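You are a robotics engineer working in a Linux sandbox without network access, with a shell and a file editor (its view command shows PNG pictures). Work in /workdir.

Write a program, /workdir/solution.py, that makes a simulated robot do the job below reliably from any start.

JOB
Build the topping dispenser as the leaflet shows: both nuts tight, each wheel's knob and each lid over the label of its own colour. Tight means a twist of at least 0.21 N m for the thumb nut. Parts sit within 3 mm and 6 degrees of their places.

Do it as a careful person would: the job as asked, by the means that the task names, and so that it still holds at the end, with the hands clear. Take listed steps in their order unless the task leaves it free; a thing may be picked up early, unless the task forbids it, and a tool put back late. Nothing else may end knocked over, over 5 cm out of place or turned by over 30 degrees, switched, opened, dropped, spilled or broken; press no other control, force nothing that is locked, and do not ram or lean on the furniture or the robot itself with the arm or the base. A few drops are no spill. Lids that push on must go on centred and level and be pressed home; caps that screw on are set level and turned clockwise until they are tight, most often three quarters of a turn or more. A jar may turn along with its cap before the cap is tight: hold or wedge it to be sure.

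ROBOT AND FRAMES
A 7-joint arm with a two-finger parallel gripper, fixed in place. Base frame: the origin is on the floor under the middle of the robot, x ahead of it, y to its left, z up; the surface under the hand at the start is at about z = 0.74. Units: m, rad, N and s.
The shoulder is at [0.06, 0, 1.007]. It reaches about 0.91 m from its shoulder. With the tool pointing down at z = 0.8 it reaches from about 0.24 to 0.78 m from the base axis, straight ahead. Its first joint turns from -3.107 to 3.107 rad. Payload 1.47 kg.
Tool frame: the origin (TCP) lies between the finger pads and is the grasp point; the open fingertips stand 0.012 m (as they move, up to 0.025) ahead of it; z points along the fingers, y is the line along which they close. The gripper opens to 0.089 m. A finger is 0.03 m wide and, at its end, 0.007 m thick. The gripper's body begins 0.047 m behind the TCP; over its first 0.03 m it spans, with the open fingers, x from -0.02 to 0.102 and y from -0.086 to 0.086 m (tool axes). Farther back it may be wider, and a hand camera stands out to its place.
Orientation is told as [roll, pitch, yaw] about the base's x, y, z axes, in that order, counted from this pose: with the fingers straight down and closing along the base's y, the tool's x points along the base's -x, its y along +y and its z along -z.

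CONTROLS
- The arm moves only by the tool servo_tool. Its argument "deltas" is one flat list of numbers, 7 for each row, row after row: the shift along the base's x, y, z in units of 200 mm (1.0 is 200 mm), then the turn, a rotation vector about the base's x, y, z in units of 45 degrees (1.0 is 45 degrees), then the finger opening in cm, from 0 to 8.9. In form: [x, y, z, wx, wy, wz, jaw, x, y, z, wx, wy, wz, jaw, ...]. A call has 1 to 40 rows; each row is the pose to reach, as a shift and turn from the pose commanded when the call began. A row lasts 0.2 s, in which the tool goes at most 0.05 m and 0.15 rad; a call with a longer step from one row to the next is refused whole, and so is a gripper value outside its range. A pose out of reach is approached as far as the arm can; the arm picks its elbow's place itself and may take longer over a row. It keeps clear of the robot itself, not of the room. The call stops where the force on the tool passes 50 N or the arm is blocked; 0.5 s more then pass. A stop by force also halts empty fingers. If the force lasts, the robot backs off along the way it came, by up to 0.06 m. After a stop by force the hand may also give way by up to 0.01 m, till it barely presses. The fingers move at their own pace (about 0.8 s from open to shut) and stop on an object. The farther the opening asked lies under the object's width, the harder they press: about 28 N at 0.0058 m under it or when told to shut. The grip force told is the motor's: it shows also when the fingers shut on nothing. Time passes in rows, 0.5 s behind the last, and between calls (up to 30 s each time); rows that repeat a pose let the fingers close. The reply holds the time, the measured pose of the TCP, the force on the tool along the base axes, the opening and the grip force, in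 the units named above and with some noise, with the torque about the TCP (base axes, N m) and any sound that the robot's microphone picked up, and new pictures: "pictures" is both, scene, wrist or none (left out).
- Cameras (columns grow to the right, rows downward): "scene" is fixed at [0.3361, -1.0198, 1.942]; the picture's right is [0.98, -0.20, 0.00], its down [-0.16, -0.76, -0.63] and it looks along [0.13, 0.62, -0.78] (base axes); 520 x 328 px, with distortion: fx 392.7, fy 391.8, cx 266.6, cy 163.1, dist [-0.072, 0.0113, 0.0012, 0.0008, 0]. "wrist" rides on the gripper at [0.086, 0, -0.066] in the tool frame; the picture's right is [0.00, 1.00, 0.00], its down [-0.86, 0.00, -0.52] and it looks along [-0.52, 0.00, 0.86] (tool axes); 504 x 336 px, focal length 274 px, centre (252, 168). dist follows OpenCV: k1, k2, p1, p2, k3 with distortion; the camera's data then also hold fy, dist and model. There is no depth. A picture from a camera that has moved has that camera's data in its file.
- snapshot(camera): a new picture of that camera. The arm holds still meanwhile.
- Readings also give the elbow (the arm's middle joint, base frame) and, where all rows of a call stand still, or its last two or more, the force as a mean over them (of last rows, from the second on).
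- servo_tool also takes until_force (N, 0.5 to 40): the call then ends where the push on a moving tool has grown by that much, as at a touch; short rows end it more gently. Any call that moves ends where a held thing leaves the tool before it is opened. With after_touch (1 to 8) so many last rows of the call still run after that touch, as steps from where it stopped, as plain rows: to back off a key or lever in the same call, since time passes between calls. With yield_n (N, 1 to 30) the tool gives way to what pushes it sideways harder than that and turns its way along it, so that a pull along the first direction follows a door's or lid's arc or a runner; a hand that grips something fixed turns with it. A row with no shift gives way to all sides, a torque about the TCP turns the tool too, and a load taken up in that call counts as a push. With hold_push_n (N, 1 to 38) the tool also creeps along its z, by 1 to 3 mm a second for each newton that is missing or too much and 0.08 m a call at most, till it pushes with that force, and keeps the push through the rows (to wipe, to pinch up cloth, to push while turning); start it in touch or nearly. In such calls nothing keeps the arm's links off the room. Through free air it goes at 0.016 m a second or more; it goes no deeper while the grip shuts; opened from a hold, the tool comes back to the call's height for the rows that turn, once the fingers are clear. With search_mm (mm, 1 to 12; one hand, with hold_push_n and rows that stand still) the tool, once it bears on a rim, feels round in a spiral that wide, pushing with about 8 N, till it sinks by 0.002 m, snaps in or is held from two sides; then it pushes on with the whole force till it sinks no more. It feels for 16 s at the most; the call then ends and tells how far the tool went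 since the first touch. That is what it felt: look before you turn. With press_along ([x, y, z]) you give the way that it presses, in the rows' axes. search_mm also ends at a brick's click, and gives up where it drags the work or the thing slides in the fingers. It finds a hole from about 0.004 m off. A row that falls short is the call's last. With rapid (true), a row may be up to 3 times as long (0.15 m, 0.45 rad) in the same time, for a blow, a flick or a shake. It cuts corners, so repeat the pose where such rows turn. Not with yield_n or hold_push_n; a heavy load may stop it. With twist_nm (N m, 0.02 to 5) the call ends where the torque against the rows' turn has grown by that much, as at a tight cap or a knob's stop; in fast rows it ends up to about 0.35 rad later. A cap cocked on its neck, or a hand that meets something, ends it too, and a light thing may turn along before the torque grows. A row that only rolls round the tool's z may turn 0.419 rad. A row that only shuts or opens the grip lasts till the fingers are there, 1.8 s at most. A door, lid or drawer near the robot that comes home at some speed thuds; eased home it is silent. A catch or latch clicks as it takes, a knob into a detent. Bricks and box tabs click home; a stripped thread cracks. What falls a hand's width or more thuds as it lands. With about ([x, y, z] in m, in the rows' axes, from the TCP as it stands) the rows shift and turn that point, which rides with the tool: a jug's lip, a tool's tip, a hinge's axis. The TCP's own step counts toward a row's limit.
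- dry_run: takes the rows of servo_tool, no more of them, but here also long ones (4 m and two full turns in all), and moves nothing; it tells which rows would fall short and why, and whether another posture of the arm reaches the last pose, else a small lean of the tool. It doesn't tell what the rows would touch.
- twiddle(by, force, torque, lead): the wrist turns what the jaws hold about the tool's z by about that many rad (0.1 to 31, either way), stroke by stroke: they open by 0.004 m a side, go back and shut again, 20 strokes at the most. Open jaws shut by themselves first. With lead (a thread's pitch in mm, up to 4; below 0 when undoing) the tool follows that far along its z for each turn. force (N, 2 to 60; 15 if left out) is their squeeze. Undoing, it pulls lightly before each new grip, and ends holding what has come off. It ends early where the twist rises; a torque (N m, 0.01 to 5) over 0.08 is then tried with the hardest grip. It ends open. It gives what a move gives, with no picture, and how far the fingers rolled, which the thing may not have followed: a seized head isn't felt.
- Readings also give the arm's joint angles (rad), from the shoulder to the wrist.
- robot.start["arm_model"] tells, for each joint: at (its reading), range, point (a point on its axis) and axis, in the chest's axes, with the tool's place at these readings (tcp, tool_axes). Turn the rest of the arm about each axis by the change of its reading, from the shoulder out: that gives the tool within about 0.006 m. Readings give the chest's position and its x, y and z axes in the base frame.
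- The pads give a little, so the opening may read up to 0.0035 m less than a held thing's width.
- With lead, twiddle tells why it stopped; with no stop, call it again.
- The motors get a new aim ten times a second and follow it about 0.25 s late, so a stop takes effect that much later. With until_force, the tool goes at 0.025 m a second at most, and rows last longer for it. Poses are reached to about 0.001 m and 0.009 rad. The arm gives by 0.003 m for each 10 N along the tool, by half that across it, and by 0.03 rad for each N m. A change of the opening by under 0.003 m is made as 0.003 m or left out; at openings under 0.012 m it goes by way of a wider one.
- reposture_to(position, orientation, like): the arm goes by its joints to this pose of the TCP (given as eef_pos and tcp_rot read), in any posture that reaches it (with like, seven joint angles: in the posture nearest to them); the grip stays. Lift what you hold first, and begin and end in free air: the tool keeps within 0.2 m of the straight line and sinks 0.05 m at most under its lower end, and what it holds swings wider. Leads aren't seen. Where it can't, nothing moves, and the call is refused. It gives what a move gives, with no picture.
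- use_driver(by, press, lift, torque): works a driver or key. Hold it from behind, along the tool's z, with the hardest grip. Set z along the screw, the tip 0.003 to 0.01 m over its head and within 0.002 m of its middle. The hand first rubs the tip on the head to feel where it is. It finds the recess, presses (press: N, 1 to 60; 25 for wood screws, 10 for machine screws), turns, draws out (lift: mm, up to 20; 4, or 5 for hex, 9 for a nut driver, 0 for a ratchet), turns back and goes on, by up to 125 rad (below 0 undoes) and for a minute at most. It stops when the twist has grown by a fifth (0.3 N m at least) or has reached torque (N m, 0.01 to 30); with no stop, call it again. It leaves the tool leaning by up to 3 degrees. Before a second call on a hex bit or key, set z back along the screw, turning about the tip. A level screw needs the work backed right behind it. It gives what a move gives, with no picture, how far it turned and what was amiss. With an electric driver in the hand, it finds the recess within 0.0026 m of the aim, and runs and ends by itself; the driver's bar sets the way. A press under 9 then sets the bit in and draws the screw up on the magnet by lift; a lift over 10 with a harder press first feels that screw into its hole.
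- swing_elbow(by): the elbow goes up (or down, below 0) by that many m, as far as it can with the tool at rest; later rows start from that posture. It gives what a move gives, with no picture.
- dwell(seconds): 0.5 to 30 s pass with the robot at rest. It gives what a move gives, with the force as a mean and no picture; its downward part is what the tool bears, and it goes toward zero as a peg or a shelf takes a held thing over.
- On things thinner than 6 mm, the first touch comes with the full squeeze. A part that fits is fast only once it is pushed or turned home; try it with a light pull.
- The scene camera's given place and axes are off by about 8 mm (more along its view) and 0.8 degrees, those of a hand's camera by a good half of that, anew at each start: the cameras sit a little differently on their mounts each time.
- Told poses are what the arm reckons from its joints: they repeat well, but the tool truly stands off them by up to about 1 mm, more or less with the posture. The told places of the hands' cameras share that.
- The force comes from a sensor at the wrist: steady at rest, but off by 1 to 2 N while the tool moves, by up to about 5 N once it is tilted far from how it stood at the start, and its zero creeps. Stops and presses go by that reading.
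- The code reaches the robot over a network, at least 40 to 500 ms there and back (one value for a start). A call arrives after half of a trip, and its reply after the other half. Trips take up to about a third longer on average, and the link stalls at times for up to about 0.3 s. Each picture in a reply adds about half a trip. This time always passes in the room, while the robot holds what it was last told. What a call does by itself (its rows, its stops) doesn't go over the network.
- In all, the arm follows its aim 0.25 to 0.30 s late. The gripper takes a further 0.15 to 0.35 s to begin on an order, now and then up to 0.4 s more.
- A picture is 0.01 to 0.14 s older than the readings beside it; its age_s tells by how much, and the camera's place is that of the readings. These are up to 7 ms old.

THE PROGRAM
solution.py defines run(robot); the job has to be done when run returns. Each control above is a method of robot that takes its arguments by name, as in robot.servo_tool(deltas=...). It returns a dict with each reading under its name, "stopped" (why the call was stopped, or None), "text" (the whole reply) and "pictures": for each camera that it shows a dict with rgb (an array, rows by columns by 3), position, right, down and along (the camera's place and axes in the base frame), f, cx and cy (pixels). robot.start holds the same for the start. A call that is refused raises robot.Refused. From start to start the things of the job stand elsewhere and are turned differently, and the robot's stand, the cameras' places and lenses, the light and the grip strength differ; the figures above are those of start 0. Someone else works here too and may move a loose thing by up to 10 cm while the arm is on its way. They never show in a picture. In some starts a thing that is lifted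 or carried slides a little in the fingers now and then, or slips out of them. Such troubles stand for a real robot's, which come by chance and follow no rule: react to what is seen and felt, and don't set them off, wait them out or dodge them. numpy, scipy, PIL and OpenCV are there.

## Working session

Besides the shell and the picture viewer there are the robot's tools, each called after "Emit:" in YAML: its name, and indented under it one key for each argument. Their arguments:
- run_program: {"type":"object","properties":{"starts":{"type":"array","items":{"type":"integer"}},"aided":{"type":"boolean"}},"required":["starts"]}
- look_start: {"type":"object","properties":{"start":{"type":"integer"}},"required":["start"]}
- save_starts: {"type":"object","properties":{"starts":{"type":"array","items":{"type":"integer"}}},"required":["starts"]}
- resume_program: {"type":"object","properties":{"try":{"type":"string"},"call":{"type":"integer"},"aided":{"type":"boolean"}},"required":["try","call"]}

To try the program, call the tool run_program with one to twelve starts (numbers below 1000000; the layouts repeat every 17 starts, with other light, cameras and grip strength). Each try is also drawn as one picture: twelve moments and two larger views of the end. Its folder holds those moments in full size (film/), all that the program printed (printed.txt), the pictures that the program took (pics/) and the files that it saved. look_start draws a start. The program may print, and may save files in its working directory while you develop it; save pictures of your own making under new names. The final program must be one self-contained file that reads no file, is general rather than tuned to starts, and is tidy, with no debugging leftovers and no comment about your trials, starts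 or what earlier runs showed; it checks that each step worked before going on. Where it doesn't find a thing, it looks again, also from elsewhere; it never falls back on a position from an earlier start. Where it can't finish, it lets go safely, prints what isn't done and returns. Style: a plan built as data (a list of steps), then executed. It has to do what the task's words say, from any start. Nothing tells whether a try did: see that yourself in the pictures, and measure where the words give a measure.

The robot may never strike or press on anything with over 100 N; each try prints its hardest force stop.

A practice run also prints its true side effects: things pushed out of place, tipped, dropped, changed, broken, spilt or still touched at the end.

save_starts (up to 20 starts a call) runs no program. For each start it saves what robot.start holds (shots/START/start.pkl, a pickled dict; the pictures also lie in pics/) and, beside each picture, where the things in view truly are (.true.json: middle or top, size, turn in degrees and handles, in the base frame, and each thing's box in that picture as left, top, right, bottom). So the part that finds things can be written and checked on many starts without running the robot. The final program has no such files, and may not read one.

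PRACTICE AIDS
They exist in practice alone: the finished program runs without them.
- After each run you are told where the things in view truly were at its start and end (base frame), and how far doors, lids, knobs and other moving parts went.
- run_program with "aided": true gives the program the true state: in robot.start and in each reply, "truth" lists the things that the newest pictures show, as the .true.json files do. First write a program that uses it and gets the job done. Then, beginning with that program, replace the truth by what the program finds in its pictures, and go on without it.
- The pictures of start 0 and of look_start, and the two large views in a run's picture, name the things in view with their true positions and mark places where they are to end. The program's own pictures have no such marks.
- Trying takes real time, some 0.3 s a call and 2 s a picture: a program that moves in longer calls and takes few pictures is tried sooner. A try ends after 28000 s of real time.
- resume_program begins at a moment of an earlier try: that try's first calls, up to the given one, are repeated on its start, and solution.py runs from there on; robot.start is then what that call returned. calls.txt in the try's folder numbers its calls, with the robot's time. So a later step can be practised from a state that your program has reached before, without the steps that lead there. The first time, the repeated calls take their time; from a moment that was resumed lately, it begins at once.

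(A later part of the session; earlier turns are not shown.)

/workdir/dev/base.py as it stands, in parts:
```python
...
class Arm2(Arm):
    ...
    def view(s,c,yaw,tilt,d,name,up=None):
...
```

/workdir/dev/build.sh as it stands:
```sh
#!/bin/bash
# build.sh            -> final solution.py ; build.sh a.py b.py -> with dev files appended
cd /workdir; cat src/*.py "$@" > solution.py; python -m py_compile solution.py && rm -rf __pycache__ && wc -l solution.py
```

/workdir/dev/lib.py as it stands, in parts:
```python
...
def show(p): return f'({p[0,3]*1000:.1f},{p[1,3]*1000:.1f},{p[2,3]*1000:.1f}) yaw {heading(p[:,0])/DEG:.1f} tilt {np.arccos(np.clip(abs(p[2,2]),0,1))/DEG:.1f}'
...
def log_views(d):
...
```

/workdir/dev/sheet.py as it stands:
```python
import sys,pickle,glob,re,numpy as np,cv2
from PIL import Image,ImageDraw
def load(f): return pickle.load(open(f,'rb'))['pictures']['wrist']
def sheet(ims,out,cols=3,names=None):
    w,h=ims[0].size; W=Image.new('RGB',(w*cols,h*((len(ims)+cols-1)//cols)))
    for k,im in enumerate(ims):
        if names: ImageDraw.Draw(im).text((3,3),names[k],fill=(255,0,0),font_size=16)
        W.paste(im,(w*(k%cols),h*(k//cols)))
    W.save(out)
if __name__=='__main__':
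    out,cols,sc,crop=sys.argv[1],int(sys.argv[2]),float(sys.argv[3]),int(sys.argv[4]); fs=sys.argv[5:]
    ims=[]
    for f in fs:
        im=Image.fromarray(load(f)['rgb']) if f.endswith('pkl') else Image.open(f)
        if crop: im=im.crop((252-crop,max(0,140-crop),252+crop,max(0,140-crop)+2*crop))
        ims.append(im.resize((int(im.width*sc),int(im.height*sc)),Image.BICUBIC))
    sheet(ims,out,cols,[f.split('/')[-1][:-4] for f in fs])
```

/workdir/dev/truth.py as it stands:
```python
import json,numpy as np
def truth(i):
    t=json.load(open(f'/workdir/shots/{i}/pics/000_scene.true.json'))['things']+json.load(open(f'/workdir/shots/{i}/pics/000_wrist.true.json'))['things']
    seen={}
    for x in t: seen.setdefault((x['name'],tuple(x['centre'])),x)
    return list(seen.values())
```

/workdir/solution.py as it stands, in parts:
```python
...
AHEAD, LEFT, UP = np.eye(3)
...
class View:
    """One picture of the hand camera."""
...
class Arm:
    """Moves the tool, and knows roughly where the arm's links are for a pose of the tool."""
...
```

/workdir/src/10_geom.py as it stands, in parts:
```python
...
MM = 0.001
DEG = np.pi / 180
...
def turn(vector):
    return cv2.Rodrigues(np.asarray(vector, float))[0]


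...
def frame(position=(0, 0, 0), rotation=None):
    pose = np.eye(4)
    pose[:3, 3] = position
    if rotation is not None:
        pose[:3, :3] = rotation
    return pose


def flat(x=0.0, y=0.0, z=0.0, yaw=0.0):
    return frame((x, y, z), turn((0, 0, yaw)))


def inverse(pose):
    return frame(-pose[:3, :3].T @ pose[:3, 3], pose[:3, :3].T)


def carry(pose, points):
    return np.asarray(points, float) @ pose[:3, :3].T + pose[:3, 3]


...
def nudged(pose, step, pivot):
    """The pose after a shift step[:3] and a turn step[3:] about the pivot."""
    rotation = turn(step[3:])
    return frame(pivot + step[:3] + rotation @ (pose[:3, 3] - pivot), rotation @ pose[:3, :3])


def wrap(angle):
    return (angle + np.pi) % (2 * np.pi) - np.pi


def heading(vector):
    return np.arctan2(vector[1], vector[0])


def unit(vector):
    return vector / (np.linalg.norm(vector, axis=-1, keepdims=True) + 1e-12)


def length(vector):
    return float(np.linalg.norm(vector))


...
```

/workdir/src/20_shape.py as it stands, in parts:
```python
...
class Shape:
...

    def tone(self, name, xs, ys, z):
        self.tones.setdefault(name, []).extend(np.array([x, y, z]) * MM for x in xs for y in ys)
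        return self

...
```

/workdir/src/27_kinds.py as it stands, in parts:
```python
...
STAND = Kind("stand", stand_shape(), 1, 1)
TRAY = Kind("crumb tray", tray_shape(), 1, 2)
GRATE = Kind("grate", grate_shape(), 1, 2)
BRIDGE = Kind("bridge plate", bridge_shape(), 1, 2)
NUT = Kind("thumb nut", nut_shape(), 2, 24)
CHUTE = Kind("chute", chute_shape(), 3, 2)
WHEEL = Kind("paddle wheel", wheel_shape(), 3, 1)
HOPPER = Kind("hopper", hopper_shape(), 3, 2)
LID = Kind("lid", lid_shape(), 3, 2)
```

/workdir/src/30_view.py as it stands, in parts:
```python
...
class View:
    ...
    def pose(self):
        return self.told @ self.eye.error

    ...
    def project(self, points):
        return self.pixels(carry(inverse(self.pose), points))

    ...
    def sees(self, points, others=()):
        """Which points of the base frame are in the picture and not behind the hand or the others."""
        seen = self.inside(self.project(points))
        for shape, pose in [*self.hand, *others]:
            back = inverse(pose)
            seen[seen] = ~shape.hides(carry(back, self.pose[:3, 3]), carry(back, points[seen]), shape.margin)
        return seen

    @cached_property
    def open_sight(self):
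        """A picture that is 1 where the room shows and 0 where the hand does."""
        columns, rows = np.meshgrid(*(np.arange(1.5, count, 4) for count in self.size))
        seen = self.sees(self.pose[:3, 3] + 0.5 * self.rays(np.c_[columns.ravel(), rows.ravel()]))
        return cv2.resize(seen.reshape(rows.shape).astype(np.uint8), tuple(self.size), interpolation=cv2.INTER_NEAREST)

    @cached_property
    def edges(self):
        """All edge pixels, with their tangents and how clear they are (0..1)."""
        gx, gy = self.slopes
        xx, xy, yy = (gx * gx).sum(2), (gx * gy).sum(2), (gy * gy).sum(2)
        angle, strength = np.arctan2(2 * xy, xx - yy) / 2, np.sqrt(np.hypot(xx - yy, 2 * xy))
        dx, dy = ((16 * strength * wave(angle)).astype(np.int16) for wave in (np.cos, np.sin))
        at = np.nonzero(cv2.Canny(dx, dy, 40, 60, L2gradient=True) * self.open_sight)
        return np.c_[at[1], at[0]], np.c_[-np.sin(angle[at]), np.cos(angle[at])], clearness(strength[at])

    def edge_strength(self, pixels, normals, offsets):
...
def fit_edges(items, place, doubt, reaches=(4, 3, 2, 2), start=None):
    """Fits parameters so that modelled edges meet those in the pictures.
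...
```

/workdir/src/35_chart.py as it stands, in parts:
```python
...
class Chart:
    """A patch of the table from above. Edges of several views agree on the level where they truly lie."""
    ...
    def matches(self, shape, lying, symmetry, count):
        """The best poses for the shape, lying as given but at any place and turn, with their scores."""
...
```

View /workdir/v/a.png

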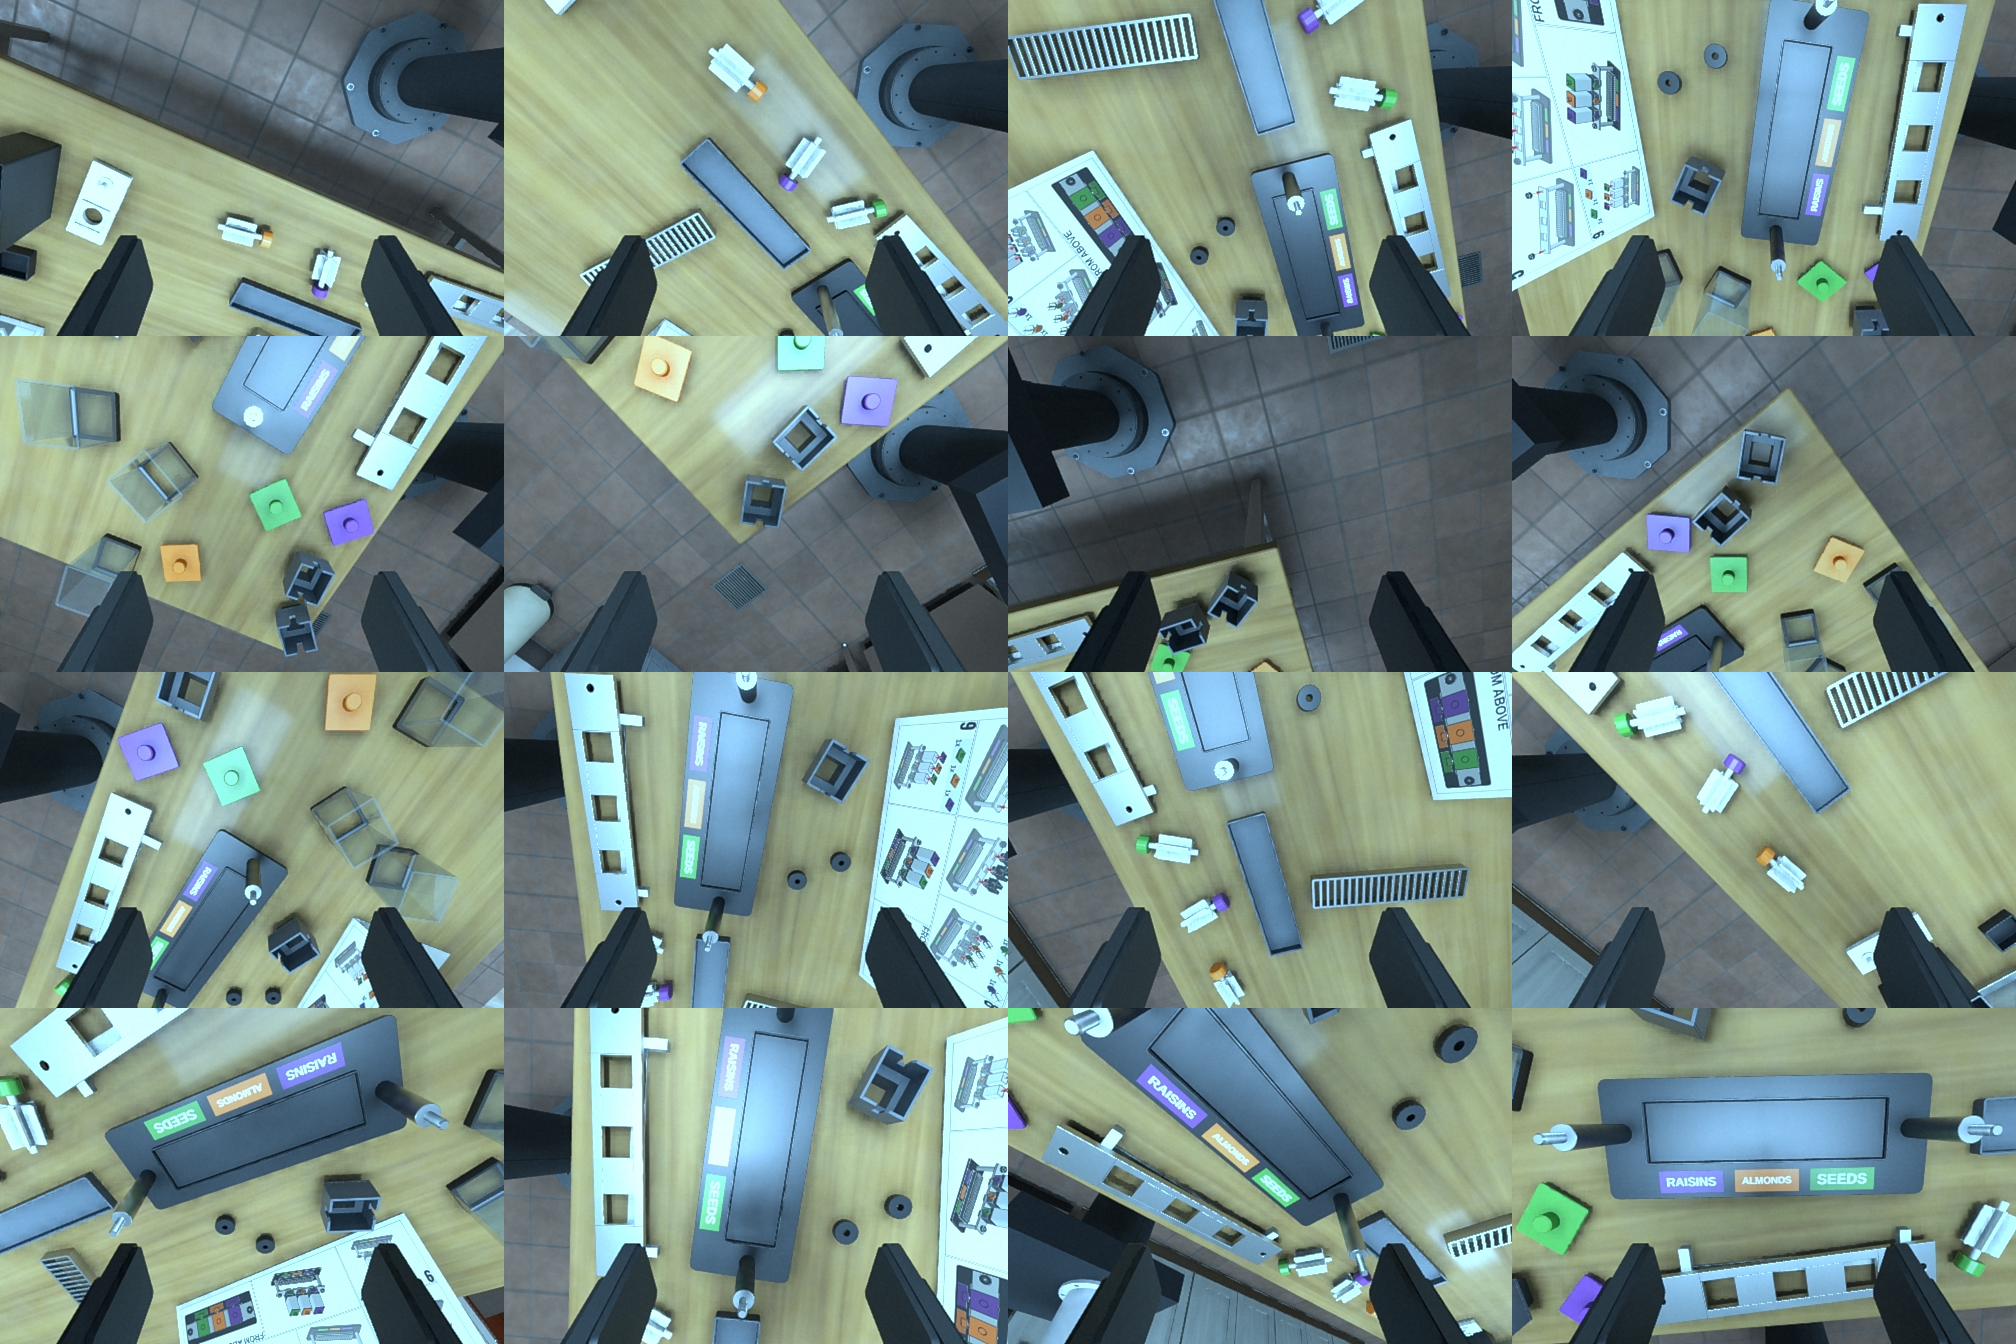

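```bash
cd /workdir && cat >> src/30_view.py <<'E'
def refine(shape, pose, views, others, doubt, reaches=(4, 3, 2, 2)):
    """The pose nearby at which the shape best meets the views, and the share of its edges that it meets there."""
    pivot, backs = carry(pose, shape.middle), [inverse(view.pose) for view in views]
    if not views:
        return pose, 0.0
    step, share, _ = fit_edges([(view, shape, others) for view in views],
                               lambda x: backs @ nudged(pose, x, pivot), doubt, reaches)
    return nudged(pose, step, pivot), share


def spread(across, upward, tilting, turning):
    """The doubt about a pose, from mm and degrees."""
    return np.array([across * MM, across * MM, upward * MM, tilting * DEG, tilting * DEG, turning * DEG]) + 1e-6


E
python - <<'E'
s=open('/workdir/src/20_shape.py').read()
s=s.replace('''    def tone(self''','''    @cached_property
    def corners(self):
        signs = np.array(list(itertools.product((-1, 1), repeat=3)))
        return np.vstack([centre + signs * half for centre, half in self.boxes])

    @cached_property
    def middle(self):
        return (self.corners.min(0) + self.corners.max(0)) / 2

    def tone(self''')
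open('/workdir/src/20_shape.py','w').write(s)
E
cat > dev/t_det.py <<'E'
exec(open('/workdir/dev/lib.py').read())
def calibrate(eye,V,pose):
    doubt=np.r_[spread(10,4,0,3),[.006]*3+[.01]*3]
    eye.error=frame()
    x,sh,cov=fit_edges([(v,STAND.shape,()) for v in V],lambda x:[inverse(v.told@frame(x[6:9],turn(x[9:])))@nudged(pose,x[:6],pose[:3,3]) for v in V],doubt,(14,10,7,5,3,2,2,1.5))
    eye.error=frame(x[6:9],turn(x[9:])); pose=nudged(pose,x[:6],pose[:3,3])
    print('cal',x[6:9]*1000,x[9:]/DEG,round(sh,2),show(pose),np.sqrt(np.diag(cov))[[2,6,7,8]]*1000)
    return pose
def best_views(V,p,n=5):
    S=[(unit(v.pose[:3,3]-p)[2]/length(v.pose[:3,3]-p),i) for i,v in enumerate(V) if v.sees(p[None])[0]]
    return [V[i] for _,i in sorted(S,reverse=True)[:n]]
def tones(shape,pose,V):
    out={}
    for k,P in shape.tones.items():
        P=carry(pose,P); C=[v.rgb[tuple(np.round(v.project(P[v.sees(P)])).astype(int).T[::-1])] for v in V]
        out[k]=np.median(np.vstack(C),0).astype(int).tolist() if C else None
    return out
if __name__=='__main__':
  for d in sys.argv[1:]:
    L,eye,V=log_views(d); TT={(t['name'],tuple(t['centre'])):t for l in L for t in l['reply'].get('truth',[])}.values()
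    T=[t for t in TT if 'stand' in t['name']][0]
    st=calibrate(eye,V[12:],flat(*T['centre'][:2],.74,T['yaw']*DEG)); print(T['centre'],T['yaw'])
    P=carry(st,[(x,y,0) for x in(-.7,.75) for y in(-.32,.45)]); t0=time.time()
    c=Chart(V,P.min(0),P.max(0),st[2,3])
    for kind in (TRAY,GRATE,BRIDGE,NUT,CHUTE,WHEEL,HOPPER,LID):
        out=[]
        for sc,p in c.matches(kind.shape,flat(z=.012*(kind is BRIDGE)),kind.symmetry,kind.count+5):
            vs=best_views(V,carry(p,kind.shape.middle)); q,sh=refine(kind.shape,p,vs,(),spread(3,0,0,5))
            tt=[t for t in TT if t['name'].endswith(kind.name) and length(q[:2,3]-t['centre'][:2])<.008]
            out.append(f"{sc:.2f}/{sh:.2f}"+(f"*[{length(q[:2,3]-tt[0]['centre'][:2])*1000:.1f},{wrap((heading(q[:,0])-tt[0]['yaw']*DEG)*kind.symmetry)/kind.symmetry/DEG:.0f}]" if tt else ''))
        print(kind.name,' '.join(out),round(time.time()-t0))
    print(set(t['name'] for t in TT)-set(t['name'] for t in truth(0)))
E
python dev/t_det.py 008_start0 008_start5 008_start10 008_start13
```

```text
cal [ 0.197 -1.094 -7.025] [-0.093  0.337  0.102] 0.87 (501.9,-0.8,740.2) yaw -79.7 tilt 0.0 [0.331 0.591 0.454 0.313]
[0.502, -0.001, 0.801] -80.0
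crumb tray 0.35/0.55 0.30/0.67*[0.6,-0] 0.24/0.48 0.23/0.46 0.22/0.46 0.22/0.37 2
grate 0.41/0.84*[3.7,1] 0.32/0.66 0.30/0.76 0.29/0.56 0.27/0.62 0.24/0.66 3
bridge plate 0.42/0.85*[0.8,-0] 0.19/0.57 0.18/0.57 0.16/0.41 0.16/0.39 0.14/0.40 4
thumb nut 0.47/0.79*[0.6,7] 0.45/0.77*[0.7,2] 0.32/0.66 0.22/0.30 0.21/0.29 0.21/0.30 0.18/0.40 5
chute 0.39/0.80*[0.4,0] 0.37/0.73*[0.9,-0] 0.36/0.78*[0.4,-0] 0.25/0.52 0.24/0.26 0.24/0.56 0.23/0.26 0.21/0.31 6
paddle wheel 0.28/0.68*[0.6,-0] 0.27/0.65*[0.4,-0] 0.25/0.69*[0.2,-1] 0.19/0.46 0.18/0.45 0.17/0.49 0.16/0.29 0.16/0.29 7
hopper 0.34/0.70*[1.0,0] 0.34/0.70*[0.6,-1] 0.34/0.73*[0.5,0] 0.16/0.42 0.16/0.14 0.16/0.28 0.16/0.39 0.15/0.21 8
lid 0.49/0.67*[0.8,0] 0.46/0.66*[0.4,0] 0.41/0.75*[0.9,0] 0.25/0.45 0.23/0.53 0.22/0.48 0.22/0.37 0.21/0.55 9
set()
cal [-1.791 -2.347 -2.529] [ 0.626 -0.116  0.248] 0.85 (569.0,89.4,740.5) yaw -89.1 tilt 0.0 [0.365 0.609 0.483 0.372]
[0.569, 0.089, 0.801] -89.0
crumb tray 0.35/0.55 0.32/0.66*[0.8,-0] 0.24/0.24 0.24/0.26 0.23/0.22 0.23/0.45 2
grate 0.37/0.82*[1.5,-1] 0.32/0.68 0.32/0.77 0.32/0.78 0.30/0.62 0.28/0.73 2
bridge plate 0.39/0.81*[1.4,0] 0.18/0.58 0.16/0.54 0.14/0.43 0.13/0.40 0.12/0.21 4
thumb nut 0.49/0.76 0.44/0.77 0.29/0.70 0.23/0.32 0.19/0.23 0.18/0.36 0.18/0.26 4
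chute 0.42/0.85*[0.5,-0] 0.38/0.68*[0.7,-0] 0.37/0.68*[1.1,1] 0.23/0.16 0.21/0.21 0.21/0.30 0.21/0.19 0.20/0.35 5
paddle wheel 0.32/0.58*[1.1,-0] 0.31/0.59*[1.6,-0] 0.26/0.60*[1.3,-1] 0.19/0.39 0.19/0.44 0.18/0.33 0.17/0.43 0.17/0.33 7
hopper 0.36/0.67*[0.8,-0] 0.34/0.69*[0.9,0] 0.32/0.80*[1.0,-0] 0.17/0.47 0.17/0.39 0.17/0.39 0.17/0.41 0.17/0.21 7
lid 0.46/0.63*[1.7,1] 0.45/0.69*[1.8,-1] 0.43/0.61*[0.7,-0] 0.25/0.47 0.24/0.46 0.22/0.47 0.21/0.27 0.21/0.37 8
set()
cal [-1.014  1.882  4.055] [-0.035  0.42   0.024] 0.84 (500.9,-220.0,739.8) yaw -132.5 tilt 0.0 [0.393 0.598 0.534 0.415]
[0.501, -0.221, 0.801] -132.0
crumb tray 0.35/0.57*[1.5,-0] 0.30/0.53 0.25/0.44 0.24/0.44 0.23/0.43 0.22/0.37 2
grate 0.39/0.74*[1.4,-0] 0.31/0.58 0.29/0.57 0.25/0.54 0.25/0.46 0.23/0.63 2
bridge plate 0.23/0.40*[1.8,-0] 0.13/0.33 0.12/0.25 0.11/0.25 0.11/0.19 0.11/0.35 4
thumb nut 0.49/0.69 0.45/0.72 0.32/0.60 0.20/0.37 0.16/0.36 0.16/0.26 0.15/0.28 4
chute 0.44/0.73*[0.8,0] 0.37/0.67*[0.7,-0] 0.37/0.73*[0.9,0] 0.25/0.26 0.22/0.25 0.22/0.22 0.20/0.41 0.20/0.26 5
paddle wheel 0.36/0.63*[1.5,-0] 0.33/0.62*[0.7,-1] 0.27/0.60*[1.9,1] 0.21/0.41 0.20/0.39 0.19/0.43 0.16/0.33 0.15/0.28 7
hopper 0.37/0.57*[0.2,0] 0.30/0.63*[0.8,0] 0.27/0.70*[0.2,0] 0.17/0.19 0.16/0.45 0.16/0.28 0.15/0.28 0.14/0.27 8
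lid 0.51/0.59*[1.7,0] 0.49/0.71*[1.0,0] 0.45/0.69*[0.6,0] 0.29/0.50 0.23/0.48 0.22/0.43 0.21/0.44 0.21/0.50 8
set()
cal [ 7.585  2.748 -3.42 ] [-0.017  0.203  0.412] 0.85 (343.0,-383.9,739.6) yaw -142.9 tilt 0.0 [0.338 0.551 0.441 0.324]
[0.343, -0.383, 0.801] -143.0
crumb tray 0.36/0.62*[0.9,0] 0.35/0.53 0.26/0.45 0.24/0.45 0.23/0.43 0.23/0.44 2
grate 0.43/0.80*[1.1,0] 0.36/0.67 0.33/0.72 0.31/0.60 0.27/0.57 0.25/0.47 2
bridge plate 0.39/0.80*[1.1,0] 0.20/0.55 0.18/0.55 0.15/0.40 0.15/0.38 0.14/0.40 4
thumb nut 0.47/0.72 0.46/0.75*[1.7,-2] 0.22/0.65 0.21/0.36 0.19/0.33 0.18/0.31 0.17/0.46 4
chute 0.43/0.77*[0.6,0] 0.42/0.74*[1.1,0] 0.36/0.72*[1.7,-0] 0.27/0.35 0.22/0.42 0.22/0.21 0.22/0.23 0.21/0.25 5
paddle wheel 0.36/0.72*[0.4,0] 0.31/0.62*[0.6,0] 0.27/0.70*[0.9,0] 0.22/0.48 0.21/0.46 0.21/0.44 0.17/0.28 0.17/0.24 7
hopper 0.35/0.61*[1.0,1] 0.34/0.65*[1.4,-0] 0.33/0.62*[0.4,0] 0.16/0.25 0.15/0.28 0.14/0.17 0.14/0.22 0.14/0.24 8
lid 0.50/0.69*[2.1,-1] 0.49/0.76*[1.4,1] 0.49/0.64*[1.2,0] 0.31/0.70 0.22/0.51 0.21/0.40 0.21/0.46 0.21/0.32 8
set()
```

```bash
cd /workdir
cat > dev/t5.py <<'E'
exec(open('/workdir/dev/t_det.py').read().split("if __name__")[0])
def plane(v,pose,w,h,res):
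    H=np.array([[v.f,0,v.centre[0]],[0,v.f,v.centre[1]],[0,0,1]])@(inverse(v.pose)@pose)[:3][:,[0,1,3]]@np.array([[res,0,-w/2+res/2],[0,-res,h/2-res/2],[0,0,1]])
    return cv2.warpPerspective(v.rgb,H,(int(w/res),int(h/res)),flags=cv2.INTER_CUBIC|cv2.WARP_INVERSE_MAP)
if __name__=='__main__':
    L,eye,V=log_views('008_start5'); st=calibrate(eye,V[12:],flat(.569,.089,.74,-89*DEG))
    g=flat(.772,-.286,.74,173*DEG); vs=best_views(V,g[:3,3]); g,_=refine(GRATE.shape,g,vs,(),spread(3,0,0,3))
    ims=[Image.fromarray(plane(v,g@flat(z=.018),.26,.07,.0003)) for v in vs[:2]]
    L,eye,V=log_views('008_start0'); st=calibrate(eye,V[12:],flat(.502,-.001,.74,-80*DEG))
    W=[View(pickle.load(open(f,'rb'))['pictures']['wrist'],eye,.0887) for f in sorted(glob.glob('runs/006_start0/trayB*.pkl'))]
    g=flat(.654,-.372,.74,-63*DEG)
    ims+=[Image.fromarray(plane(v,g@flat(z=.018),.26,.07,.0003)) for v in best_views(V+W,g[:3,3],4)]
    sheet(ims,'v/a.png',2)
    lf=flat(.748,.0175,.74,heading([.092,-.405]))@frame(rotation=turn(60*DEG*AHEAD))@flat(y=.15)
    ims=[Image.fromarray(plane(v,lf,.5,.38,.001)) for v in best_views(V,carry(lf,(0,-.08,0)),4)]
    b=flat(.387,-.041,.752,-79*DEG)
    L,eye,V2=log_views('008_start10'); st=calibrate(eye,V2[12:],flat(.501,-.221,.74,-132*DEG)); b2=flat(.358,-.154,.752,-146*DEG)
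    for VV,bb in((V,b),(V2,b2)):
        vs=best_views(VV,bb[:3,3],4)
        ims+=[Image.fromarray(np.vstack([plane(v,bb,.4,.152,.0008) for v in vs[k:k+2]])) for k in(0,2)]
    sheet(ims,'v/b.png',4)
E
python dev/t5.py
```

```text
cal [-1.791 -2.347 -2.529] [ 0.626 -0.116  0.248] 0.85 (569.0,89.4,740.5) yaw -89.1 tilt 0.0 [0.365 0.609 0.483 0.372]
cal [ 0.197 -1.094 -7.025] [-0.093  0.337  0.102] 0.87 (501.9,-0.8,740.2) yaw -79.7 tilt 0.0 [0.331 0.591 0.454 0.313]
cal [-1.014  1.882  4.055] [-0.035  0.42   0.024] 0.84 (500.9,-220.0,739.8) yaw -132.5 tilt 0.0 [0.393 0.598 0.534 0.415]
```

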